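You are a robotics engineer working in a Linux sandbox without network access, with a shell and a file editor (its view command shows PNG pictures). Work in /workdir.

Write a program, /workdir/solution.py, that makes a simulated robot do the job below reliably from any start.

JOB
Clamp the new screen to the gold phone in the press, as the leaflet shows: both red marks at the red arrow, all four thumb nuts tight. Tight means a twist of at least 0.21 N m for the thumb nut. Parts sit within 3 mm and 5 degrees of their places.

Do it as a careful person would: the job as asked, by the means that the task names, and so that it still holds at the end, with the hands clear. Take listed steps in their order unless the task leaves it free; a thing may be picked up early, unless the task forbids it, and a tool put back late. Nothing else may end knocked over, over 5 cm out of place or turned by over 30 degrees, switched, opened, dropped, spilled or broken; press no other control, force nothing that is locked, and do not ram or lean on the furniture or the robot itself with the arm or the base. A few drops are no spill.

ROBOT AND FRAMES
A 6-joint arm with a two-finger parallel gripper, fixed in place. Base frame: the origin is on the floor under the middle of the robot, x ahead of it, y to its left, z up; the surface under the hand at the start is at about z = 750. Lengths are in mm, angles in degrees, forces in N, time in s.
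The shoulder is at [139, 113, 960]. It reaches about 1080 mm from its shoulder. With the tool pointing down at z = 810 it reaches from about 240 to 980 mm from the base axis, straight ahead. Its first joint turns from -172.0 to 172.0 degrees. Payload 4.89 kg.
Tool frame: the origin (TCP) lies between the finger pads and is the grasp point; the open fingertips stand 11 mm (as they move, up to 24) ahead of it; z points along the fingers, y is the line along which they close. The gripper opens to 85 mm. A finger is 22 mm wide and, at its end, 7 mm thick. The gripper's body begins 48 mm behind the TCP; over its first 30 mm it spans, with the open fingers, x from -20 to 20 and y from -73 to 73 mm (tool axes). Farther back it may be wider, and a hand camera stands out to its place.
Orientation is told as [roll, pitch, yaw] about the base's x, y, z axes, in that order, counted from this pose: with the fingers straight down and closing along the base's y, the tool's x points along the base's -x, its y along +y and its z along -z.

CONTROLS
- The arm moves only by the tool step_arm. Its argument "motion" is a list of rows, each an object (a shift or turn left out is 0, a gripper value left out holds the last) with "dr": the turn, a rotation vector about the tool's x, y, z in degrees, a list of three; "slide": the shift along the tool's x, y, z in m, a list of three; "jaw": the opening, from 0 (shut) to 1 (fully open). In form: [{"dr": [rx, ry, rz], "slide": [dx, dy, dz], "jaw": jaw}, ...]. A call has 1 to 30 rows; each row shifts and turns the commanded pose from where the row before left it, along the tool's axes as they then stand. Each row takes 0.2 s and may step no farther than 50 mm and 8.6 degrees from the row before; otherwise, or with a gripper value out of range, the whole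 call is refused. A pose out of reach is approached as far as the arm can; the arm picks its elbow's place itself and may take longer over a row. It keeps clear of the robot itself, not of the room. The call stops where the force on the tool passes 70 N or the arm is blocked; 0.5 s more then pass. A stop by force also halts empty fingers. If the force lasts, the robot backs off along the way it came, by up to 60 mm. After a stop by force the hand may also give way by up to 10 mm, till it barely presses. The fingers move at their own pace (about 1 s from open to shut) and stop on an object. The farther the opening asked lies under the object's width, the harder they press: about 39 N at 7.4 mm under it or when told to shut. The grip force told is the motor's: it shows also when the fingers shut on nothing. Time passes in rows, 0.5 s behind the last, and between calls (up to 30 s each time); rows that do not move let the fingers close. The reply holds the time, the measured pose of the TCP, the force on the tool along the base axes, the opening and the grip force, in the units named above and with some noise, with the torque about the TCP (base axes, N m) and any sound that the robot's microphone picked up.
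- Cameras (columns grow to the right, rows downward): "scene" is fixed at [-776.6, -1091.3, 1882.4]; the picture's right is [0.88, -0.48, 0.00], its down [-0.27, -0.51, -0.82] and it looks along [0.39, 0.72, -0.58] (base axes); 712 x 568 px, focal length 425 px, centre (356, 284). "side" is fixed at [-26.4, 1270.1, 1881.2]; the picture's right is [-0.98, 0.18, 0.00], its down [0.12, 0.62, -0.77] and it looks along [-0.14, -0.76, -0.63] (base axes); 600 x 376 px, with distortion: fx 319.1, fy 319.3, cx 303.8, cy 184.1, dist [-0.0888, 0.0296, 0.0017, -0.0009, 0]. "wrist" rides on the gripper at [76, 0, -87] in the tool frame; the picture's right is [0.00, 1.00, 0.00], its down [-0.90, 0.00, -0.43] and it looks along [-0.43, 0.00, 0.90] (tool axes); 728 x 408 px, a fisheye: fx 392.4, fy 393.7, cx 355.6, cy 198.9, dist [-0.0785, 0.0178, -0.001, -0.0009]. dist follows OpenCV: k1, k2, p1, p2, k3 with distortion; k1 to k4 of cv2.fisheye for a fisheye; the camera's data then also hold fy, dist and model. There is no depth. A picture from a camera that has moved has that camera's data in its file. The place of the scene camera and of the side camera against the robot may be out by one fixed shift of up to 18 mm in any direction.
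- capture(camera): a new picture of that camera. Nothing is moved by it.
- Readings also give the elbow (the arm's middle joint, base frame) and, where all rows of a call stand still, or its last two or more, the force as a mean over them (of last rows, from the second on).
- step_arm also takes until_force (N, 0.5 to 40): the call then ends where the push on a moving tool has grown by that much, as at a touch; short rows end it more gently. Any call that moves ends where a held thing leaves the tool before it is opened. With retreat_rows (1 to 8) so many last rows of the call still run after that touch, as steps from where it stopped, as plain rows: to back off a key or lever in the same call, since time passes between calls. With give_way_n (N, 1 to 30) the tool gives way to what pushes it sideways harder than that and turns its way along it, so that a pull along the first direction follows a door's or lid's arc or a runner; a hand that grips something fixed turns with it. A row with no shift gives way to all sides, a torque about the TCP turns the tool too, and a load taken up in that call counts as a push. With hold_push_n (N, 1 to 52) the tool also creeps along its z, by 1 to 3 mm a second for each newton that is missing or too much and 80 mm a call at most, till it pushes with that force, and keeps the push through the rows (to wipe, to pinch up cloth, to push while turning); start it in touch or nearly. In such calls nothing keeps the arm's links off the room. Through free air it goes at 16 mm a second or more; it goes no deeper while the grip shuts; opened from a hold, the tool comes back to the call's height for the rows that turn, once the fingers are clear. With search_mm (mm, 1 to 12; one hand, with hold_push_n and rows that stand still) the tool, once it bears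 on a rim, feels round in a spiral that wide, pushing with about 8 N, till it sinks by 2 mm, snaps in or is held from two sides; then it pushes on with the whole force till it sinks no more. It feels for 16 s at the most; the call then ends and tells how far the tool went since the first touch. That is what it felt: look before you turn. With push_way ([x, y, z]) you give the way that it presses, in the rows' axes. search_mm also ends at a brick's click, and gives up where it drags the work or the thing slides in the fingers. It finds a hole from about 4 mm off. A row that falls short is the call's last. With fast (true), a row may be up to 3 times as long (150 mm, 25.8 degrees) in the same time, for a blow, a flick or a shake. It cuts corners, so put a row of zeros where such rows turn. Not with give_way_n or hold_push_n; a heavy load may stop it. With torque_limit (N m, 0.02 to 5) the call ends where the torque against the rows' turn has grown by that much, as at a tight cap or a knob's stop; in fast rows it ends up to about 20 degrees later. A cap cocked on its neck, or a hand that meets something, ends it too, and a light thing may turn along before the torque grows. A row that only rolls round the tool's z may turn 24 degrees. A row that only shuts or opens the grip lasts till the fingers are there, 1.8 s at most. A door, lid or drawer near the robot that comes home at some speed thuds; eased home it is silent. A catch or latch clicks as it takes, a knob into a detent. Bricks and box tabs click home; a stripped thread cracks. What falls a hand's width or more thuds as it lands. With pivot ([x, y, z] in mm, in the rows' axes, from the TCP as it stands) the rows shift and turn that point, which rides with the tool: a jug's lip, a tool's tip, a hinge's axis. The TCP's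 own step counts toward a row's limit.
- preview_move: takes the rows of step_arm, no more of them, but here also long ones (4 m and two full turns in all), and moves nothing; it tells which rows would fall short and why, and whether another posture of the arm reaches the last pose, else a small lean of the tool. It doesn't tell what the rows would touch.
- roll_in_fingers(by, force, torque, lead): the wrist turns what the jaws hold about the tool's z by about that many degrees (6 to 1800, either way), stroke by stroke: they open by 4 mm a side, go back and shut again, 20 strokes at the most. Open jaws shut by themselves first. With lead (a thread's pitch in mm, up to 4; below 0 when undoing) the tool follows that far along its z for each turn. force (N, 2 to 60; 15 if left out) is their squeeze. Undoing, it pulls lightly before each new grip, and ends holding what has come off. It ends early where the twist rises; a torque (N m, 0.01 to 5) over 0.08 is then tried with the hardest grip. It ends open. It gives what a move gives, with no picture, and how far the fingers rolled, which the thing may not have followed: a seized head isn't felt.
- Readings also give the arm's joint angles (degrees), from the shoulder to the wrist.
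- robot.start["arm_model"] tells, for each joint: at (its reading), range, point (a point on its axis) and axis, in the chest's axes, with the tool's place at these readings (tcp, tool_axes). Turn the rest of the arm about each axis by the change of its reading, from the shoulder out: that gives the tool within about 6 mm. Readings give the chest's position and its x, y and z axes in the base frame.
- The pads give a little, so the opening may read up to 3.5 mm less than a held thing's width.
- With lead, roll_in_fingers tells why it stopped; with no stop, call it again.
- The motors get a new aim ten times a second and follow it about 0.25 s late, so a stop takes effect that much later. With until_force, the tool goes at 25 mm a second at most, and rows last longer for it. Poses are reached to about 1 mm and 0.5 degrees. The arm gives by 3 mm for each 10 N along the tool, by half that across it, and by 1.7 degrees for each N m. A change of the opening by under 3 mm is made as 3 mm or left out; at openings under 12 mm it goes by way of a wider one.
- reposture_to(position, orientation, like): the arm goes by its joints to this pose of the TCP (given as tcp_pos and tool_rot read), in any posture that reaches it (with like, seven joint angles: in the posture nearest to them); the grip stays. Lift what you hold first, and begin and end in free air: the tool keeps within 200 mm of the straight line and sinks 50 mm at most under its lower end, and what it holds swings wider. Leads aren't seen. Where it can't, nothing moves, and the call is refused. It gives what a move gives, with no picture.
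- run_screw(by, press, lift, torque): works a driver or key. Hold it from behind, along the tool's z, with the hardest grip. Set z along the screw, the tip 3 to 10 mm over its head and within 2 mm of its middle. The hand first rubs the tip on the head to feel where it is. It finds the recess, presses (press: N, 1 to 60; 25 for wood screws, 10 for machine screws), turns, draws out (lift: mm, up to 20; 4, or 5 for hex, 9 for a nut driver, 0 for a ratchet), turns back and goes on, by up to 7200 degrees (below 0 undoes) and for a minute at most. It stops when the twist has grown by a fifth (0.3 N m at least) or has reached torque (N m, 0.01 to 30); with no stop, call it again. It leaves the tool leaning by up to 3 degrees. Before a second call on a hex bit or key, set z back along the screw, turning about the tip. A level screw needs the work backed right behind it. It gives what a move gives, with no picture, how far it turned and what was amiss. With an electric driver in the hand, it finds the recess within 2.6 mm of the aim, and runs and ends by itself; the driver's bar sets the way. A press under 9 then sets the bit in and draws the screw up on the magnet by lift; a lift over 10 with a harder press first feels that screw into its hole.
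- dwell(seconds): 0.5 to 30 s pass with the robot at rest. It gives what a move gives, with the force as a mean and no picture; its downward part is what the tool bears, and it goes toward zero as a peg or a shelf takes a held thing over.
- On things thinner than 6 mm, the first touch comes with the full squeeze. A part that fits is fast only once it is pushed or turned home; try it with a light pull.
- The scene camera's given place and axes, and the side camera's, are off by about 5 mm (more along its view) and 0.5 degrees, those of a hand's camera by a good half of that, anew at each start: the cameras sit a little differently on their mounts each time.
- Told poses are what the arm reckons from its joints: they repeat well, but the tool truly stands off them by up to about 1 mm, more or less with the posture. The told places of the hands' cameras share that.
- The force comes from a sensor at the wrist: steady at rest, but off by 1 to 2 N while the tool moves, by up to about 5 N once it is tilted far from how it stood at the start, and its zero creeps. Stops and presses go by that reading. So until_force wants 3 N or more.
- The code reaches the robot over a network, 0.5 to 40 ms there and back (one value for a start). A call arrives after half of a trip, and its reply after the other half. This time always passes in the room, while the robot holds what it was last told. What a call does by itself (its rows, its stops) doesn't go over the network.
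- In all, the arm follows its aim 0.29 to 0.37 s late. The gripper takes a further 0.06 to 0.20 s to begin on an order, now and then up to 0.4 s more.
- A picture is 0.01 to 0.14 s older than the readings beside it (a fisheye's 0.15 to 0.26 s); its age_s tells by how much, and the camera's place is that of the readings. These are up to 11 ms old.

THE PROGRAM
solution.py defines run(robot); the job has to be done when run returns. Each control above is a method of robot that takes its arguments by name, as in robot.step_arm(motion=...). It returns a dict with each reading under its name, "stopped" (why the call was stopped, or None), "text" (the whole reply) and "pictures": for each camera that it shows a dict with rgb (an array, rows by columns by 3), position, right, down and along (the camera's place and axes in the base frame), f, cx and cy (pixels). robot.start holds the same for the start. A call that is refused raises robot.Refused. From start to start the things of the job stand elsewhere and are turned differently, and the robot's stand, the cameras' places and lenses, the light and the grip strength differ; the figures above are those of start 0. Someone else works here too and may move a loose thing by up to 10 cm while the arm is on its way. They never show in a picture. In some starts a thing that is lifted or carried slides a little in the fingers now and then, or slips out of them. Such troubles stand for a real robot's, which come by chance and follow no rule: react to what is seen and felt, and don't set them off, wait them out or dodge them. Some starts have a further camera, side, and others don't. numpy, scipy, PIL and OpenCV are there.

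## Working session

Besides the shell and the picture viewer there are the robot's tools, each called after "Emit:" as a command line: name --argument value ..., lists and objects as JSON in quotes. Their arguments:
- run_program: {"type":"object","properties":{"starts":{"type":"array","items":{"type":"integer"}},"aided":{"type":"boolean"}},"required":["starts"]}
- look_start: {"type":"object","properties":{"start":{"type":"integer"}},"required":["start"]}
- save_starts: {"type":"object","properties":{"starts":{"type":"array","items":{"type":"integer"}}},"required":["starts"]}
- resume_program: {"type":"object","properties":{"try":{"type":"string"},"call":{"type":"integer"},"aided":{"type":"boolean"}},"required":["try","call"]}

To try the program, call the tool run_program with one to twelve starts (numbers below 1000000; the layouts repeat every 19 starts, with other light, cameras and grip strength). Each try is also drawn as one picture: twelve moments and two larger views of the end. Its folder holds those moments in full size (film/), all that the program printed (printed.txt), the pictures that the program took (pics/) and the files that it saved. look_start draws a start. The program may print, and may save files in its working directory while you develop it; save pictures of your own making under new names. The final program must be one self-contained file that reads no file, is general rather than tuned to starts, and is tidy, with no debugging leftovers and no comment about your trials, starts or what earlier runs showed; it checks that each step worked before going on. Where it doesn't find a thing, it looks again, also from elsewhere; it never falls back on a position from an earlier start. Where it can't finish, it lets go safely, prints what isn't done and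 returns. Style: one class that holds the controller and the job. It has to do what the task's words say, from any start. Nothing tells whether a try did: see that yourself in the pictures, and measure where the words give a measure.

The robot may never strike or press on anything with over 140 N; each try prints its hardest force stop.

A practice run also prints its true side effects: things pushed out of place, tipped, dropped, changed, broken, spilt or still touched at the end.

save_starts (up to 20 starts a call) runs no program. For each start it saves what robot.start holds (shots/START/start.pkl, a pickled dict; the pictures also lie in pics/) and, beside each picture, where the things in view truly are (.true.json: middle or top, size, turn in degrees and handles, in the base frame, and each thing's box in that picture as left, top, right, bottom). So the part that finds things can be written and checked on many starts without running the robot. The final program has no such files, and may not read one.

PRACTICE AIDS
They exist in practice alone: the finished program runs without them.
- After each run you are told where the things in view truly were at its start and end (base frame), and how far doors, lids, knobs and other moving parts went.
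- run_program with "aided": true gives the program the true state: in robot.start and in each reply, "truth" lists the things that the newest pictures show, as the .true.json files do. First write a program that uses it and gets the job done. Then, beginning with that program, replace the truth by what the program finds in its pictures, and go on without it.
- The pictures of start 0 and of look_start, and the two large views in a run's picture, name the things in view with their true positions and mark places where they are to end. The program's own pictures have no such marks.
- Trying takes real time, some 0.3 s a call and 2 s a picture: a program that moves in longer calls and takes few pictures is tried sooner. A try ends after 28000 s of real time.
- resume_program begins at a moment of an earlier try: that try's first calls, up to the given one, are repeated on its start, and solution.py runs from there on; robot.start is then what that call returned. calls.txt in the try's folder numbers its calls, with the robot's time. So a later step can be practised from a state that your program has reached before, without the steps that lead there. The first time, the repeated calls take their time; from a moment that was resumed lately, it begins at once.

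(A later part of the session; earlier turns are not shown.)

```bash
cd /workdir && wc -l src/*.py && cat src/a_vision.py
```

```text
   387 src/a_vision.py
   390 src/a_vision_v3.py
   390 src/a_vision_v4.py
   934 src/b_job.py
   581 src/b_job_v1.py
   755 src/b_job_v2.py
   873 src/b_job_v3.py
   905 src/b_job_v4.py
    91 src/c_dev.py
  5306 total
"""Clamp the new screen to the gold phone in the screen press.

Lengths are in mm, angles in degrees. A pose is a 4 x 4 matrix. The frame of a part lies in the
middle of its underside, with z up and x toward its red mark.
"""
from itertools import chain, islice, product
from types import SimpleNamespace

import cv2
import numpy as np
from scipy.optimize import least_squares
from scipy.spatial import cKDTree
from scipy.spatial.transform import Rotation

UP = np.array([0.0, 0.0, 1.0])


# ---------------------------------------------------------------------------------------- geometry

def frame(place=(0, 0, 0), turn=(0, 0, 0)):
    """Pose (or stack of poses) from a place and a rotation vector."""
    place, turn = np.broadcast_arrays(np.asarray(place, float), np.asarray(turn, float))
    pose = np.zeros(place.shape[:-1] + (4, 4))
    pose[..., :3, :3] = Rotation.from_rotvec(np.radians(turn)).as_matrix()
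    pose[..., :3, 3] = place
    pose[..., 3, 3] = 1
    return pose


def flat(place, yaw=0.0):
    return frame(place, (0, 0, yaw))


def moved(pose, shift):
    return frame(shift) @ pose


def transform(pose, points):
    return np.asarray(points, float) @ np.swapaxes(pose[..., :3, :3], -1, -2) + pose[..., None, :3, 3]


def turn_of(pose):
    return np.degrees(Rotation.from_matrix(pose[:3, :3]).as_rotvec())


def between(start, end):
    """The pose end as seen from the pose start."""
    return np.linalg.solve(start, end)


def wrap(angle, period=360.0):
    return (angle + period / 2) % period - period / 2


def bearing(vector):
    return np.degrees(np.arctan2(vector[1], vector[0]))


def heading(angle):
    return np.array([np.cos(np.radians(angle)), np.sin(np.radians(angle)), 0.0])


def tilt(pose):
    return np.degrees(np.arccos(min(1.0, abs(pose[2, 2]))))


def length(vector):
    return float(np.linalg.norm(vector))


def apart(pose, other):
    """The level distance between two poses."""
    return length(pose[:2, 3] - other[:2, 3])


# ------------------------------------------------------------------------------------- part models
# An outline has one row for each point on an edge: x, y, the outward normal, the heights of the
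# wall's foot and top, and the weights of red, green and blue that are higher inside than outside.

RED, GREEN, BLUE = (1, -0.5, -0.5), (-0.5, 1, -0.5), (-0.8, 0, 0.8)
ORANGE, YELLOW = (0.8, 0, -0.8), (0.5, 0.5, -1)
DARK, LIGHT = (-1 / 3,) * 3, (1 / 3,) * 3


def edge(points, normals, heights, tone):
    return np.array([(*p, *n, *heights, *tone) for p, n in zip(points, normals)], float)


def polygon(corners, margins, counts, heights, tone):
    corners = np.array(corners, float)
    points, normals = [], []
    for i, (a, b) in enumerate(zip(corners, np.roll(corners, -1, 0))):
        along, margin = (b - a) / length(b - a), margins[i % len(margins)]
        points += list(np.linspace(a + margin * along, b - margin * along, counts[i % len(counts)]))
        normals += [(along[1], -along[0])] * counts[i % len(counts)]
    return edge(points, normals, heights, tone)


def rectangle(x, size, margins, counts, heights, tone):
    corners = np.array([(-1, -1), (1, -1), (1, 1), (-1, 1)]) * size / 2 + (x, 0)
    return polygon(corners, margins, counts, heights, tone)


def circle(middle, diameter, count, heights, tone, hole=False):
    normals = np.array([heading(a)[:2] for a in np.arange(count) * 360 / count])
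    return edge(normals * diameter / 2 + middle, -normals if hole else normals, heights, tone)


def roller(span, diameter, axis, tone):
    """A cylinder that lies along x, with its axis at this height."""
    rim = np.array([heading(angle)[:2] for angle in np.linspace(45, 135, 7)]) * diameter / 2
    ends = [(x, y, way, 0, z) for x, way in zip(span, (-1, 1)) for y, z in rim]
    sides = [(x, way * 0.483 * diameter, 0, way, 0.13 * diameter)
             for x in np.arange(span[0] + 1.5, span[1] - 1, 1.5) for way in (-1, 1)]
    return np.array([(*row[:4], axis - row[4], axis + row[4], *tone) for row in ends + sides])


def model(name, outlines, vivid=-np.inf, **figures):
    """A part; it is sought by a spot (x, z, size) of its telling tone, which is at least so vivid."""
    return SimpleNamespace(name=name, outline=np.vstack(outlines), vivid=vivid, **figures)


def variant(record, **changes):
    return SimpleNamespace(**{**vars(record), **changes})


STUDS = np.array([(72, 41), (-72, -41), (72, -41), (-72, 41)], float)  # in crosswise order
STUD_HEIGHT, PITCH = 61.0, 1.25

BASE = model('press', [
    rectangle(0, (180, 110), (4,), (14, 9), (0, 10.6), DARK),
    polygon([(70.3, -13.6), (88.1, 0), (70.3, 13.6)], (5,), (5,), (10.7, 10.7), RED)],
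    size=(180, 110, 10.6), spot=(76.5, 10.7, 18), tone=RED, period=360, grain=3, rests=(0,))
PRESS = variant(BASE, outline=np.vstack([
    rectangle(0, (122, 58), (28, 18), (12, 5), (15.4, 15.4), GREEN), BASE.outline]))
STUD_TOPS = [model('stud', [circle((0, 0), 6.3, 16, (0, 0), tone)], size=(8, 8, 0), period=0)
             for tone in (LIGHT, DARK)]  # they mirror the lamp or the hand

# Figures for handling: the width between the fingers, their opening and squeeze, the height of their
# tips on the part; its height in the press (seat) and before it is lowered (hover), how far beyond the
# seat it is aimed, with what push at most, and how far over the seat it may be let go (play).

PHONE = model('phone', [
    rectangle(-6, (70, 44), (3,), (10, 6), (7.1, 7.1), DARK),
    rectangle(0, (115, 50.4), (8,), (14, 6), (7.1, 7.1), BLUE),
    rectangle(53, (7, 24), (2.5, 3), (2, 7), (7.1, 7.1), RED)],
    size=(124, 59, 9), spot=(53, 7.1, 14), tone=RED, period=360, grain=3, rests=(16, 6, 0), fallen=(),
    width=59, opening=72, squeeze=54, tips=1.5, soft=False, seat=15.4, hover=32, beyond=5, push=4, play=6)
SCREEN = model('screen', [
    rectangle(0, (119.3, 54.3), (8,), (16, 8), (0, 2.6), DARK)[:-8],  # glare may blur the unmarked end
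    rectangle(53, (7.5, 24.5), (2.5, 3), (2, 8), (2.6, 2.6), RED)],
    size=(119.3, 54.3, 2.6), spot=(53, 2.6, 14), tone=RED, period=360, grain=3, rests=(16, 6, 0), fallen=(),
    width=54.3, opening=68, squeeze=51, tips=-0.7, soft=False, seat=22.5, hover=36, beyond=3, push=4, play=8)
PAD = model('foam pad', [
    rectangle(0, (123.5, 58.6), (8,), (18, 12), (0, 8), ORANGE)],
    size=(123.5, 58.6, 8), spot=(0, 8, 70), tone=ORANGE, vivid=0.6, period=180, grain=8, rests=(16, 6, 0), fallen=(),
    width=58.6, opening=72, squeeze=50, tips=1.5, soft=True, seat=25.1, hover=38, beyond=3, push=4, play=6)
PLATE = model('pressure plate', [
    rectangle(0, (172, 106), (4,), (16, 12), (0, 6), BLUE),
    rectangle(0, (52, 18), (5,), (6, 3), (6, 28), np.negative(BLUE)),
    *[circle(stud, 10, 6, (0, 6), BLUE, hole=True) for stud in STUDS]],
    size=(172, 106, 6), spot=(0, 6, 120), tone=BLUE, period=180, grain=12, rests=(0,), fallen=(),
    width=18, opening=40, squeeze=6, tips=9, soft=False, seat=33.1, hover=68, beyond=3, push=10, play=6)
PLATE_RIM = variant(PLATE, outline=PLATE.outline[:-24])  # without the holes, which the rings cover

# The ways a fallen ring may lie; ring is its own pose in such a shape.
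BUFFER_ON_EDGE = model('buffer', [
    roller((-6, 6), 17.7, 8.85, YELLOW)],
    size=(12, 18, 17.7), spot=(0, 9, 19), tone=YELLOW, vivid=0.95, period=180, grain=2,
    ring=frame((-6, 0, 8.85), (0, 90, 0)))
NUT_ON_EDGE = model('thumb nut', [
    roller((-3.5, 7.5), 27.4, 13.7, DARK),
    roller((-7.5, -3.5), 16, 13.7, ORANGE)[np.r_[:7, 14:16]]],
    size=(15, 28, 27.4), spot=(2, 14, 24), tone=DARK, period=360, grain=2, ring=frame((-7, 0, 13.7), (0, 90, 0)))
NUT_OVERTURNED = model('thumb nut', [
    circle((0, 0), 27.4, 30, (0, 11), DARK),
    circle((0, 0), 16, 14, (11, 15), ORANGE)],
    size=(28, 28, 15), spot=(0, 6, 34), tone=DARK, period=0, grain=2, ring=frame((0, 0, 14), (0, 180, 0)))

BUFFER = model('buffer', [
    circle((0, 0), 17.7, 32, (0.2, 12), YELLOW),
    circle((0, 0), 8.9, 10, (12, 12), LIGHT, hole=True)],
    size=(18, 18, 12), spot=(0, 8, 19), tone=YELLOW, vivid=0.8, period=0, grain=3, rests=(3, 39),
    fallen=(BUFFER_ON_EDGE,),
    width=17.7, opening=32, squeeze=14.5, tips=6, soft=True, seat=39.1, hover=68, beyond=-4, push=8, play=14)
NUT = model('thumb nut', [
    circle((0, 0), 27.4, 36, (2.3, 14), DARK),
    circle((0, 0), 8.35, 10, (14, 14), LIGHT, hole=True)],
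    size=(28, 28, 14), spot=(0, 9.5, 30), tone=DARK, period=0, grain=3, rests=(3, 39),
    fallen=(NUT_ON_EDGE, NUT_OVERTURNED),
    width=27.4, opening=42, squeeze=22, tips=6, soft=False, seat=58.7, hover=68, beyond=5, push=4, play=1.2)


# ------------------------------------------------------------------------------------------ vision

PINHOLE = (1 / 3, 2 / 15, 17 / 315, 62 / 2835)  # the series of the tangent, as a fisheye's distortion


def fingertip(gap):
    """How far the fingertips stand ahead of the TCP at this opening."""
    return np.interp(gap, (0, 18, 28.5, 40.5, 50.4, 59, 70.5, 85.2),
                     (23.8, 24.1, 23.5, 22.5, 20.8, 19.0, 16.0, 10.7))


def project(view, points):
    local = (points - view.pose[:3, 3]) @ view.pose[:3, :3]
    radius = np.hypot(local[..., 0], local[..., 1]) + 1e-9
    angle = np.minimum(np.arctan2(radius, local[..., 2]), 1.5)
    bent = angle * np.polyval(view.lens, angle * angle)
    return local[..., :2] * (bent / radius)[..., None] * view.focal + view.centre


def rays(view, pixels):
    plane = (np.asarray(pixels, float) - view.centre) / view.focal
    angle = bent = np.linalg.norm(plane, axis=-1, keepdims=True) + 1e-9
    for _ in range(8):
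        angle = bent / np.polyval(view.lens, angle * angle)
    return np.concatenate([plane * np.sin(angle) / bent, np.cos(angle)], -1) @ view.pose[:3, :3].T


def sample(image, pixels):
    """Values of an image at a two-dimensional array of pixels; NaN where it shows nothing."""
    return cv2.remap(image, pixels.astype(np.float32), None, cv2.INTER_LINEAR,
                     borderMode=cv2.BORDER_CONSTANT, borderValue=(np.nan,) * 3)


def hide(view, pose, corners):
    """Blank out a convex body in the view."""
    corners = np.asarray(corners, float)
    points = (corners[:, None] + corners[None]).reshape(-1, 3) / 2
    hull = cv2.convexHull(project(view, transform(pose, points)).round().astype(np.int32))
    covered = cv2.fillConvexPoly(np.zeros(view.rgb.shape[:2], np.uint8), hull, 1) > 0
    view.rgb[covered] = view.log[covered] = np.nan


def make_view(picture, mount):
    """A picture with its camera; mount is the error in the camera's told pose."""
    told = frame(picture['position'])
    axes = np.column_stack([picture['right'], picture['down'], picture['along']])
    told[:3, :3] = Rotation.from_matrix(axes).as_matrix()
    rgb = cv2.GaussianBlur(np.asarray(picture['rgb'], np.float32), (0, 0), 0.7)
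    return SimpleNamespace(
        told=told, pose=told @ mount, rgb=rgb, log=np.log(rgb + 10),
        focal=np.array([picture['f'], picture.get('fy', picture['f'])]),
        centre=np.array([picture['cx'], picture['cy']]),
        lens=np.r_[np.asarray(picture['dist'] if picture.get('model') == 'fisheye' else PINHOLE)[3::-1], 1])


def hide_fingers(view, tool, gap):
    half, tip = gap / 2, fingertip(gap)
    for side in (-1, 1):
        finger = [(half - 1, tip + 1), (half + 9, tip + 1), (half - 1, tip - 45), (half + 17, tip - 32)]
        linkage = [(half, tip - 46), (half + 24, tip - 46), (66, -66), (66, -85), (0, -85), (0, -55)]
        hide(view, tool, [(x, side * y, z) for x in (-12, 12) for y, z in finger])
        hide(view, tool, [(x, side * y, z) for x in (-20, 20) for y, z in linkage])


def silhouette(part, poses, view):
    """The outline's points in the part's frame: each wall's top if it faces away, else its foot."""
    outline = part.outline
    eye = np.einsum('...ji,...j->...i', poses[..., :3, :3], view.pose[:3, 3] - poses[..., :3, 3])
    facing = ((eye[..., None, :2] - outline[:, :2]) * outline[:, 2:4]).sum(-1) > 0
    height = np.where(facing, outline[:, 4], outline[:, 5])[..., None]
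    points = np.concatenate([np.broadcast_to(outline[:, :2], facing.shape + (2,)), height], -1)
    return points, np.pad(outline[:, 2:4], ((0, 0), (0, 1)))


def contrast(part, poses, views, probe):
    """For each pose, how well the colours on both sides of the outline fit the part (1 at best)."""
    total = 0
    for view in views:
        points, normals = silhouette(part, poses, view)
        inner, outer = (sample(view.log, project(view, transform(poses, points + step * normals)))
                        for step in (-probe, probe))
        step = np.nan_to_num(((inner - outer) * part.outline[:, 6:]).sum(-1))
        total = total + np.tanh(step / 0.35).mean(-1)
    return total / len(views)


def climb(part, pose, views, grain, free=(0, 1, 5)):
    """Shift and turn a pose by ever finer steps, along its free axes, toward the best contrast."""
    moves = np.zeros((3 ** len(free), 6))
    moves[:, free] = list(product((0, -1, 1), repeat=len(free)))
    moves[:, 3:] *= 100 / max(part.size[0], 25)
    middle = frame((0, 0, part.size[2] / 2))
    while grain > 0.6:
        for _ in range(3):
            poses = pose @ middle @ frame(moves[:, :3] * grain, moves[:, 3:] * grain) @ np.linalg.inv(middle)
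            scores = contrast(part, poses, views, max(grain, 1.5))
            pose = poses[scores.argmax()]
            if scores.argmax() == 0:
                break
        grain /= 2
    return pose, scores.max()


def spots(part, view, level, near=None, radius=650):
    """Places on the bench where a patch of the part's telling colour stands out."""
    _, height, size = part.spot
    pitch = min(size / 9, 6)
    middle = np.r_[(view.pose[:3, 3] if near is None else near)[:2], level + height]
    steps = np.arange(-radius - size, radius + size, pitch)
    grid = middle + np.stack([*np.meshgrid(steps, steps), np.zeros((len(steps),) * 2)], -1)
    tone = sample(view.log @ np.float32(part.tone), project(view, grid))
    seen = np.isfinite(tone).astype(np.float32)
    core, surround = (cv2.GaussianBlur(np.nan_to_num(tone), (0, 0), width / pitch)
                      / (cv2.GaussianBlur(seen, (0, 0), width / pitch) + 1e-6) for width in (size / 3.5, size / 1.5))
    response = (core - surround) * seen * (np.linalg.norm(grid - middle, axis=-1) < radius)
    strongest, brightest = (cv2.dilate(image, np.ones((9, 9), np.uint8)) for image in (response, np.nan_to_num(tone)))
    peaks = (response > 0.15) & (response >= strongest) & (brightest > part.vivid)
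    return grid[peaks][np.argsort(-response[peaks])[:20]]


def detect(part, view, level, near=None, radius=650, lean=(0, 0, 0)):
    """Poses of the part, level or with this lean, that the view suggests, with their scores, the best first."""
    turns = frame(turn=np.arange(0, part.period or 1, 3.0)[:, None] * UP) @ frame(turn=lean)
    found = []
    for spot in spots(part, view, level, near, radius):
        poses = frame(spot) @ turns @ frame((-part.spot[0], 0, -part.spot[1]))
        pose = poses[contrast(part, poses, [view], part.grain).argmax()]
        poses = pose @ frame([(x, y, 0) for x, y in product(np.arange(-4, 5) * part.grain, repeat=2)])
        pose = poses[contrast(part, poses, [view], part.grain).argmax()]
        found.append(climb(part, pose, [view], part.grain, (0, 1, 5) if part.period else (0, 1)))
    return sorted(found, key=lambda item: -item[1])


def find_edges(part, pose, view, reach):
    """Where the outline's edges lie in the view, looking reach pixels to either side."""
    points, normals = silhouette(part, pose, view)
    pixels = project(view, transform(pose, points))
    along = project(view, transform(pose, points + 0.1 * np.cross(UP, normals))) - pixels
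    along /= np.linalg.norm(along, axis=1, keepdims=True) + 1e-12
    across = along[:, ::-1] * (1, -1)
    outward = project(view, transform(pose, points + 0.1 * normals)) - pixels
    across *= np.sign((outward * across).sum(1, keepdims=True))
    steps = np.arange(-reach - 1, reach + 1.1, 0.25)
    line = pixels[:, None] + steps[:, None] * across[:, None]
    colours = np.mean([sample(view.rgb, line + k * along[:, None]) for k in (-1, 0, 1)], 0)
    profile = (colours * part.outline[:, None, 6:]).sum(-1)
    drop = np.nan_to_num(profile[:, :-8] - profile[:, 8:], nan=-1e3)
    top, rows = drop.argmax(1), np.arange(len(drop))
    before, after = drop[rows, top - 1], drop[rows, np.minimum(top + 1, drop.shape[1] - 1)]
    good = (top > 0) & (top < drop.shape[1] - 1) & (drop[rows, top] > 4) & (np.minimum(before, after) > 0)
    weight = np.maximum(drop - 0.7 * drop[rows, top, None], 0) * (abs(np.arange(drop.shape[1]) - top[:, None]) < 7)
    offset = weight @ steps[4:-4] / (weight.sum(1) + 1e-9)
    visible = np.isfinite(profile[:, len(steps) // 2]).sum()
    return points[good], (pixels + offset[:, None] * across)[good], across[good], visible


def refine(part, pose, views, spread, mount=None):
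    """Fit a pose to the edges in the views; spread tells how far each of its six axes may be off.

    With mount, the camera's mounting error is fitted as well. The result holds the pose, the share
    of the outline that is in view and the share of this that lies on edges.
    """
    spread = np.r_[spread, (4, 4, 4, 0.6, 0.6, 0.6), 0.4, np.full(3 * len(views), 0.25)]
    free = spread > 0
    free[6:12], free[13:] = mount is not None, len(views) > 1
    middle = frame((0, 0, part.size[2] / 2))

    def state(x):
        """The pose, the mount, the blur's shift of the edges and each camera with its own error."""
        values = np.zeros(len(spread))
        values[free] = x * spread[free]
        fitted = None if mount is None else mount @ frame(values[6:9], values[9:12])
        cameras = [variant(v, pose=moved(v.pose if mount is None else v.told @ fitted, shift))
                   for v, shift in zip(views, values[13:].reshape(-1, 3))]
        return pose @ middle @ frame(values[:3], values[3:6]) @ np.linalg.inv(middle), fitted, values[12], cameras

    def misses(x):
        now, _, blur, cameras = state(x)
        return np.concatenate([((project(camera, transform(now, points)) - pixels) * across).sum(1) + blur
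                               for camera, (points, pixels, across, _) in zip(cameras, edges)])

    def residuals(x):
        miss = misses(x) / (0.2 * reach)
        return np.r_[np.sign(miss) * np.sqrt(np.log1p(miss * miss)), x]

    x = np.zeros(free.sum())
    for reach in (5, 3, 2):
        now, _, _, cameras = state(x)
        edges = [find_edges(part, now, camera, reach) for camera in cameras]
        x = least_squares(residuals, x, max_nfev=8).x
    now, fitted, _, _ = state(x)
    visible = sum(item[3] for item in edges)
    return SimpleNamespace(pose=now, mount=fitted, seen=visible / len(part.outline) / len(views),
                           support=(abs(misses(x)) < 0.8).sum() / max(visible, 1))
```

```bash
cd /workdir && sed -n 1,420p src/b_job.py
```

```text
def too_dull(part, pose, view):
    """Whether a flat part's telling colour is missing at a pose."""
    spot = transform(pose, [(part.spot[0], 0, part.spot[1])])
    return sample(view.log, project(view, spot[None]))[0, 0] @ part.tone < part.vivid


def track(part, expected, views):
    """The pose of a part within a few mm of where it is expected, or None; height and lean take two views."""
    stereo = len(views) > 1
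    pose, score = climb(part, expected, views, 3, (0, 1, 2, 5) if stereo else (0, 1, 5))
    fit = refine(part, pose, views, (3, 3, 3, 1, 1, 2) if stereo else (3, 3, 0.4, 0.2, 0.2, 2))
    found = fit.support > 0.5 and fit.seen > 0.3 and score > 0.35 * fit.seen
    return fit.pose if found and not too_dull(part, fit.pose, views[-1]) else None


def candidates(part, guess, view, level, radius):
    """Level poses of a resting part within a radius of a guess, the likeliest first."""
    found = [climb(part, guess, [view], 3, (0, 1, 5) if part.period else (0, 1))]
    for rest in part.rests if radius else ():
        found += detect(part, view, level + rest, guess[:3, 3], radius + part.spot[0])
    found.sort(key=lambda item: -item[1] if part.period else apart(item[0], guess) // 12 - item[1])
    return [pose for pose, score in found if score > 0.4][:5]


def leaning_candidates(part, guess, view, level, radius):
    """Yield poses of a flat part that leans on something within a radius of a guess, the likeliest first."""
    leans = [(way * angle, 0, 0) for angle in (25, 45) for way in (-1, 1)] + [(0, 20, 0), (0, -20, 0)]
    found = [climb(part, pose, [view], 6, range(6)) for lean in leans
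             for pose, _ in detect(part, view, level + 28, guess[:3, 3], radius + part.spot[0], lean)[:2]]
    yield from [pose for pose, score in sorted(found, key=lambda item: -item[1]) if score > 0.4][:4]


def measure_flat(part, pose, views):
    """The fit of a flat part near a pose, level unless it clearly leans; None if it isn't there."""
    lying = refine(part, pose, views, (4, 4, 4 if len(views) > 1 else 0.8, 0.4, 0.4, 3))
    for free in ((0, 1, 2, 5), range(6), range(6)):
        pose, score = climb(part, pose, views, 3, free)
    leaning = refine(part, pose, views, (4, 4, 4, 2, 2, 3))
    fit = leaning if leaning.support > lying.support + 0.15 * (tilt(leaning.pose) < 5) else lying
    return fit if fit.support > 0.6 and score > 0.5 and not too_dull(part, fit.pose, views[-1]) else None


def locate_flat(part, guess, view, level, radius):
    """The pose of a flat part within a radius of a guess; None if it isn't there."""
    search = (part, guess, view, level, radius)
    fits = (measure_flat(part, pose, [view]) for pose in chain(candidates(*search), leaning_candidates(*search)))
    return next((fit.pose for fit in fits if fit), None)


def range_flat(part, pose, views, level):
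    """The pose of a flat part from two views, where the first alone has left its height in doubt; or None."""
    sight = (pose - views[0].pose)[:3, 3]
    starts = [pose] + [moved(pose, sight * (level + rest - pose[2, 3]) / sight[2]) for rest in part.rests]
    fits = [fit for fit in (measure_flat(part, climb(part, start, views, 3, (0, 1, 2, 5))[0], views)
                            for start in starts) if fit]
    return max(fits, key=lambda fit: fit.support).pose if fits else None


def locate_ring(part, guess, views, level, radius):
    """The pose of a buffer or nut within a radius of a guess, from one or two views; None if it isn't there."""
    stereo = len(views) > 1
    for pose in candidates(part, guess, views[-1], level, radius):
        pose, score = max((climb(part, start, views, 3, (0, 1, 2, 3, 4) if stereo else (0, 1, 3, 4))
                           for start in (flat(pose[:3, 3]), pose)), key=lambda item: item[1])
        fit = refine(part, pose, views, (4, 4, 4 * stereo, 15, 15, 0))
        if fit.support > 0.6 and score > 0.5 and tilt(fit.pose) < 40:
            return fit.pose
    return None


def locate_fallen(part, guess, views, level):
    """The shape and pose of a ring that lies on its edge or upside down near a guess; None if there is none."""
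    found = [(shape, *climb(shape, pose @ flat((0, 0, 0), turn), views, 3, (0, 1, 2, 5)))
             for shape, rest in product(part.fallen, part.rests)
             for pose, _ in detect(shape, views[-1], level + rest, guess[:3, 3], 60)[:3]
             for turn in range(0, shape.period or 90, 90)]
    for shape, pose, score in sorted(found, key=lambda item: -item[2])[:3]:
        fit = refine(shape, pose, views, (3, 3, 3, 3, 3, 8 * bool(shape.period)))
        if fit.support > 0.6 and score > 0.75:
            return shape, fit.pose
    return None


def calibrate(views, level):
    """The camera's mounting error and the pose of the press, from views of it from many sides."""
    seen = []
    for view in views:
        for pose, score in detect(PRESS, view, level)[:1]:
            fit = refine(PRESS, pose, [view], (8, 8, 8, 1.5, 1.5, 3))
            if score > 0.4 and fit.support > 0.6:
                seen.append((view, fit.pose))
    if len(seen) < 4:
        return None

    def residuals(x):
        mount, press = frame(x[:3], x[3:6]), flat(x[6:9], x[9])
        errors = [between(press, view.told @ mount @ between(view.pose, pose)) for view, pose in seen]
        return np.concatenate([x[:3] / 4, x[3:6] / 0.6,
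                               *[np.r_[e[:3, 3] / 0.5, turn_of(e) / (0.5, 0.5, 0.2)] for e in errors]])

    last = seen[-1][1]
    x = least_squares(residuals, np.r_[np.zeros(6), last[:3, 3], bearing(last[:, 0])], loss='soft_l1').x
    fit = refine(PRESS, flat(x[6:9], x[9]), [view for view, _ in seen], (3, 3, 3, 0, 0, 1), frame(x[:3], x[3:6]))
    return fit if fit.support > 0.6 else None


def depth_points(view, neighbours):
    """Points in space for those pixels of a view that match both of its neighbours at one depth."""
    def mean(image):
        return cv2.blur(image, (7, 7))

    def grey(source, pixels):
        image = np.nan_to_num(sample(source.log, pixels).mean(-1))
        return image, mean(image), np.sqrt(np.maximum(mean(image * image) - mean(image) ** 2, 1e-6))

    def likeness(other, points):
        image, average, spread = grey(other, project(other, points))
        return (mean(own * image) - own_average * average) / (own_spread * spread)

    rows, columns = view.log.shape[:2]
    pixels = np.stack(np.meshgrid(np.arange(0, columns, 2.0), np.arange(0, rows, 2.0)), -1)
    lines, (own, own_average, own_spread) = rays(view, pixels), grey(view, pixels)
    depths = 1 / np.linspace(1 / 1100, 1 / 190, 70)
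    scores = np.array([np.min([likeness(other, view.pose[:3, 3] + depth * lines) for other in neighbours], 0)
                       for depth in depths])
    best = scores.argmax(0)
    rival = np.where(abs(np.arange(len(depths))[:, None, None] - best) > 3, scores, -1).max(0)
    sure = (scores.max(0) > np.maximum(0.8, rival + 0.15)) & (own_spread > 0.03) & (mean(np.float32(own == 0)) == 0)
    return (view.pose[:3, 3] + depths[best][..., None] * lines)[sure]


def tall_things(views, level):
    """Points on whatever stands tall on the bench, from a row of views."""
    clouds = [depth_points(view, (left, right)) for left, view, right in zip(views, views[1:], views[2:])]
    clouds = [points[points[:, 2] > level + 35] for points in clouds]
    cloud = np.vstack(clouds)
    counts = np.array([cKDTree(points).query_ball_point(cloud, 10, return_length=True) for points in clouds])
    return 6 * np.unique((cloud[((counts >= 3).sum(0) >= 2) & (counts.sum(0) >= 20)] / 6).round(), axis=0)


def clutter(part, pose, view, tools):
    """For each tool pose, how many edges the view shows where the fingers come down beside a part."""
    view = variant(view, rgb=view.rgb.copy(), log=view.log.copy())
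    hide(view, pose, box(part, 2))
    slope = np.hypot(*np.gradient(view.log, axis=(0, 1))).max(-1)
    span = np.linspace(part.width / 2 + 3, part.opening / 2 + 11, 12)
    prints = [(x, side * y, 3) for x in np.linspace(-14, 14, 20) for y in span for side in (-1, 1)]
    middles = [transform(tool, [(0, 0, fingertip(part.width) + part.tips)])[0] for tool in tools]
    stands = frame(middles, [yaw_and_lean(tool)[0] * UP for tool in tools])
    edges = sample(slope, project(view, transform(stands, prints)))
    return np.nan_to_num(np.clip(10 * edges - 0.3, 0, 1), nan=0.08).mean(1)


def box(part, margin):
    x, y, z = part.size
    return list(product((-x / 2 - margin, x / 2 + margin), (-y / 2 - margin, y / 2 + margin), (0, z)))


# ----------------------------------------------------------------------------------------- the arm

BENCH = 750.0  # roughly; the true level is measured on the press
CRUISE = 108.0  # height of the TCP over the bench at which hand and load clear the studs
SNUG, ENOUGH, TIGHT = 0.12, 0.26, 0.34  # N m; the last two leave a margin over the 0.21 that is asked for
FREE_STROKES = 11  # half turns that leave a nut just clear of its buffer
NUT_FREE = 38.0  # opening at which the fingers turn freely round a nut
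DOWN = frame(turn=(0, 180, 0))
CAMERA = np.array([76.36, 0.0, -85.79])
WRIST_BACK, WRIST_ASIDE, WRIST_LINK, ARM_LENGTH, ROLL_LIMIT = 242.0, 134.0, 100.0, 810.0, 173.0
HAND = np.array(  # spheres that fill the hand: x, y, z in the tool frame, and the radius
    [(0, side * y, z, radius) for side in (-1, 1)
     for y, z, radius in ((24, 10, 12), (28, -10, 15), (36, -30, 20), (48, -58, 24), (45, -80, 24), (22, -65, 24))]
    + [(0, 0, z, 45) for z in range(-100, -270, -30)] + [(76, 0, -92, 28), (50, 0, -105, 28)], float)

PRESS_BULK = cKDTree(  # points on the loaded press: the rims of its base and plate, the handle, the nuts
    [(x, y, z) for x, y in BASE.outline[:46, :2] for z in (10, 39)] + [(x, 0, 55) for x in range(-24, 25, 6)]
    + [(*stud + 11 * heading(angle)[:2], z) for stud in STUDS for angle in range(0, 360, 45) for z in (50, 65)])


def hand(place, yaw, pitch=0.0):
    """Tool pose with the fingers down; a pitch below 0 points them away from the camera's side."""
    return flat(place, yaw) @ frame(turn=(0, pitch, 0)) @ DOWN


def yaw_and_lean(tool):
    axis = np.cross(-UP, tool[:3, 2])
    lean = axis / (length(axis) + 1e-12) * tilt(tool)
    return bearing(-(frame(turn=-lean) @ tool)[:3, 0]), lean


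def backed(tool, height):
    """The tool pose drawn back along the fingers till it is at least at this height."""
    return tool @ frame((0, 0, min(0.0, (height - tool[2, 3]) / tool[2, 2])))


def centred(grip, part):
    """A part's pose in the tool frame once the fingers have squared it up between them."""
    y = np.array([0, np.sign(grip[1, 1]) if part.period else 1, 0])
    z = grip[:3, 2] * (1, 0, 1)
    pose = frame(grip[:3, 3] * (1, 0, 1))
    pose[:3, :3] = np.column_stack([np.cross(y, z) / length(z), y, z / length(z)])
    return pose


def rolls(angle, step=24.0):
    count = int(np.ceil(abs(angle) / step))
    return [{'dr': [0, 0, angle / count]}] * count


class ScreenPress:
    """Drives the arm by the wrist camera and builds up the press as the leaflet shows."""

    def __init__(self, robot):
        self.robot = robot
        self.bias = np.zeros(3)  # of the TCP's readings against those of the camera
        self.note(robot.start)
        self.aim = self.tool  # the commanded pose, from which the robot counts its rows
        self.shoulder = np.add(robot.start['chest position'], robot.start['arm_model']['point'][0])
        self.mount, self.level = np.eye(4), BENCH
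        self.obstacles = cKDTree(np.zeros((1, 3)))
        self.views, self.homes = [], {}  # pictures of the bench; where the flat parts lay
        self.press = None
        self.marker = (PRESS, np.eye(4))  # what the press is followed by, and its pose in the press
        self.phone_place = np.eye(4)
        self.studs = np.c_[STUDS, np.full(4, STUD_HEIGHT)]  # their tops, in the press
        self.part = self.grip = None  # what the fingers hold, and its pose in the tool frame
        self.snags = []  # the grasps that have failed on the part being fetched
        self.todo = ['phone', 'screen', 'foam pad', 'pressure plate', 'buffers', 'thumb nuts', 'tightening']

    # --------------------------------------------------------------------------------- controller

    def note(self, reply):
        self.reply, self.gap = reply, reply['finger_gap']
        turn = Rotation.from_euler('xyz', reply['tool_rot'], degrees=True).as_rotvec(degrees=True)
        self.tool = frame(reply['tcp_pos'] - self.bias, turn) @ DOWN

    def swing(self, tool):
        """The first joint's angle for a tool pose, and how far the arm has to stretch for it."""
        wrist = tool[:3, 3] - WRIST_BACK * tool[:3, 2] - self.shoulder
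        angle = bearing(wrist) - np.degrees(np.arcsin(min(1.0, WRIST_ASIDE / length(wrist[:2]))))
        link = np.cross(tool[:3, 2], heading(angle + 90))
        return angle, length(wrist - WRIST_ASIDE * heading(angle + 90) - WRIST_LINK * link / length(link))

    def roll(self, tool):
        """The last joint's angle for a tool pose."""
        return wrap(self.swing(tool)[0] - yaw_and_lean(tool)[0])

    def upright(self, place, roll=0.0):
        """Tool pose straight down with the last joint at this angle."""
        return hand(place, self.swing(hand(place, 0))[0] - roll)

    def path(self, start, goal, step):
        """Poses along a straight line, turning the way round that the last joint allows."""
        (yaw, lean), (_, goal_lean) = yaw_and_lean(start), yaw_and_lean(goal)
        roll = np.clip(self.roll(goal), -ROLL_LIMIT, ROLL_LIMIT)
        turn = self.swing(goal)[0] - self.swing(start)[0] - roll + self.roll(start)
        shift = goal[:3, 3] - start[:3, 3]
        count = int(max(length(shift) / step, (abs(turn) + length(goal_lean - lean)) / 8)) + 1
        share = np.linspace(0, 1, count + 1)[:, None]
        return (frame(start[:3, 3] + share * shift, lean + share * (goal_lean - lean))
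                @ frame(turn=(yaw + share * turn) * UP) @ DOWN)

    def step(self, rows, **stops):
        """Run rows and keep track of the commanded pose; False if the tool was stopped or fell short."""
        self.note(self.robot.step_arm(motion=rows, **stops))
        for row in rows:
            self.aim = self.aim @ frame(np.multiply(row.get('slide', (0, 0, 0)), 1000), row.get('dr', (0, 0, 0)))
        error = between(self.aim, self.tool)
        arrived = not self.reply['stopped'] and length(error[:3, 3]) < 4 and length(turn_of(error)) < 3
        self.aim = self.aim @ frame(error[:3, 3] / 2, turn_of(error) / 2) if arrived else self.tool
        return arrived

    def move(self, goal, step=40, **stops):
        """Go straight to a tool pose; False if the tool didn't get there."""
        poses = self.path(self.aim, goal, step)
        rows = [{'dr': turn_of(row).tolist(), 'slide': (row[:3, 3] / 1000).tolist()}
                for row in between(poses[:-1], poses[1:])]
        return all(self.step(rows[first:first + 30], **stops) for first in range(0, len(rows), 30))

    def feel(self, goal, step=5):
        """Go gently toward a tool pose; False if something was touched on the way."""
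        return self.move(goal, step, until_force=4)

    def clearance(self, tools, obstacles=None):
        """The least distance between the hand, at any of these poses, and the obstacles."""
        return float(((obstacles or self.obstacles).query(transform(tools, HAND[:, :3]))[0] - HAND[:, 3]).min())

    def avoid(self, points):
        self.obstacles = cKDTree(np.vstack([self.obstacles.data, points]))

    def strain(self, tool):
        """How ill it suits the arm to come down on a tool pose beside the press; infinite if it can't."""
        line = tool @ frame([(0, 0, -back) for back in range(0, 140, 20)])
        roll, room = abs(self.roll(tool)), self.clearance(line)
        if roll > ROLL_LIMIT - 4 or room < -5 or max(self.swing(end)[1] for end in line[::6]) > ARM_LENGTH:
            return np.inf
        room = min(room, self.clearance(between(self.press, line), PRESS_BULK))
        return max(0.0, 25 - room) + 3 * max(0.0, 10 - room) + roll / 30 + 3 * max(0.0, roll - 150)

    def travel(self, goal):
        """Go to a tool pose by the lowest way that is clear of the tall things."""
        def room(route):
            return min(20.0, self.clearance(self.path(route[0], route[1], 20)))

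        heights, pace = self.level + CRUISE + np.arange(0, 200, 45), 25 if self.part else 40
        for pose in max(([backed(self.aim, height), backed(goal, height), goal] for height in heights), key=room):
            step = between(self.aim, pose)
            if (length(step[:3, 3]) > 1.5 or length(turn_of(step)) > 1) and not self.move(pose, pace):
                return False
        return True

    def rise(self, height=CRUISE):
        self.travel(backed(self.aim, self.level + height))

    def jaw(self, opening):
        self.note(self.robot.step_arm(motion=[{'jaw': opening / 85}]))

    def settle(self):
        self.note(self.robot.dwell(seconds=0.5))

    def look(self):
        self.settle()
        view = make_view(self.robot.capture(camera='wrist')['pictures']['wrist'], self.mount)
        self.bias = self.bias + 0.2 * (transform(self.tool, [CAMERA])[0] - view.told[:3, 3])
        hide_fingers(view, self.tool, self.gap)
        return view

    def look_from(self, place, yaw, pitch):
        self.travel(hand(place, yaw, pitch) @ frame(-CAMERA))
        return self.look()

    def look_twice(self, tool):
        """Two views of what lies under the camera at a tool pose, the second from that pose."""
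        views = []
        for shift in (55, 0):
            self.travel(tool @ frame((shift, 0, 0)))
            views.append(self.look())
        return views

    def look_over(self, angle, radius, pitch):
        """A view from high over the bench, at a bearing and distance from the arm's axis."""
        place = self.shoulder + radius * heading(angle)
        return self.look_from((*place[:2], self.level + 375), angle, pitch)

    # ------------------------------------------------------------------------------ finding things

    def bearing_of(self, pose):
        return bearing(pose[:3, 3] - self.shoulder)

    def find_press(self):
        """Search the bench for the press, beginning where the scene camera suggests the work is."""
        scene = make_view(self.robot.start['pictures']['scene'], np.eye(4))
        hints = detect(PLATE, scene, self.level, self.shoulder, 950)
        first = self.bearing_of(hints[0][0] if hints else self.tool)
        for (radius, pitch), offset in product(((400, 0), (560, -12), (380, 15)), (0, 35, -35, 70, -70, 105, -105)):
            if abs(first + offset) < 130:
                for pose, score in detect(PRESS, self.look_over(first + offset, radius, pitch), self.level)[:1]:
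                    if score > 0.5:
                        return pose
        raise RuntimeError('the press was not found')

    def survey(self):
        """Picture the work place, set the camera right on the press and map what stands tall."""
        for _ in range(3):
            self.rise(295)
            self.jaw(0)
            press = self.find_press()
            ahead = self.bearing_of(press)
            near = [self.look_over(ahead + offset, 370, 6) for offset in (-35, 0, 35)]
            far = [self.look_over(ahead + offset, 560, -12) for offset in range(32, -33, -8)]
            self.jaw(85)
            around = []
            for yaw, pitch in ((0, 0), (-85, 0), (-40, 25), (40, -15), (85, 0)):
                sight = hand((0, 0, 0), ahead + yaw, pitch - 25.5)[:3, 2]
                around.append(self.look_from(press[:3, 3] + 15 * UP - 225 * sight, ahead + yaw, pitch))
            fit = calibrate(near + far[::4] + around, self.level)
            if fit:
                self.mount, self.press, self.level = fit.mount, fit.pose, fit.pose[2, 3]
                self.views = [variant(view, pose=view.told @ self.mount) for view in near + far]
                self.avoid(tall_things(self.views[3:], self.level))
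                return
        raise RuntimeError('the press could not be measured')

    def in_press(self, pose):
        return (abs(between(self.press, pose)[:2, 3]) < np.array(BASE.size[:2]) / 2).all()

    def may_lie(self, pose):
        """Whether a ring seen at this pose can be a loose one, on the bench or on the plate."""
        height = pose[2, 3] - self.level
        if not self.in_press(pose):
            return -4 < height < 22 and apart(pose, self.press) < 700
        return 33 < height < 47 and min(apart(pose, frame(self.stud_top(stud))) for stud in range(4)) > 9

    def behind_tall_things(self, pose, view):
        """Whether the line of sight to a pose runs into something tall, such as the leaflet with its pictures."""
        line = np.linspace(pose[:3, 3], view.pose[:3, 3], 60)
        return (self.obstacles.query_ball_point(line[line[:, 2] > self.level + 75], 20, return_length=True) > 5).any()

    def sightings(self, part):
        """Where the views at hand suggest that the part lies, each place with its view, the likeliest first."""
        for view, stud in product(self.views, () if part.period else STUDS):
            hide(view, self.press @ frame((*stud, BUFFER.seat)), box(variant(NUT, size=(18, 18, 30)), 0))
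        found = [(pose, score, view, shape is part)
                 for view, shape, rest in product(self.views, (part, *part.fallen), part.rests)
                 for pose, score in detect(shape, view, self.level + rest)
                 if score > 0.5 and (part.period or self.may_lie(pose)) and not self.behind_tall_things(pose, view)]
        ranked, kept = [], []
        for pose, score, view, upright in found:
            twice = any(source is not view and apart(pose, twin) < 7 for twin, _, source, _ in found)
            if part.period or (score > 0.65 if twice else score > 0.7 and upright):
                ranked.append((pose, view, score + 0.2 * twice + 0.4 * upright))
        for pose, view, _ in sorted(ranked, key=lambda item: -item[2]):
            if all(apart(pose, other) > part.size[1] for other, _ in kept):
                kept.append((pose, view))
        return kept

    def search(self, part):
        """Yield places to try for a part, taking new pictures from ever more places as they run out."""
        yield from self.sightings(part)
```

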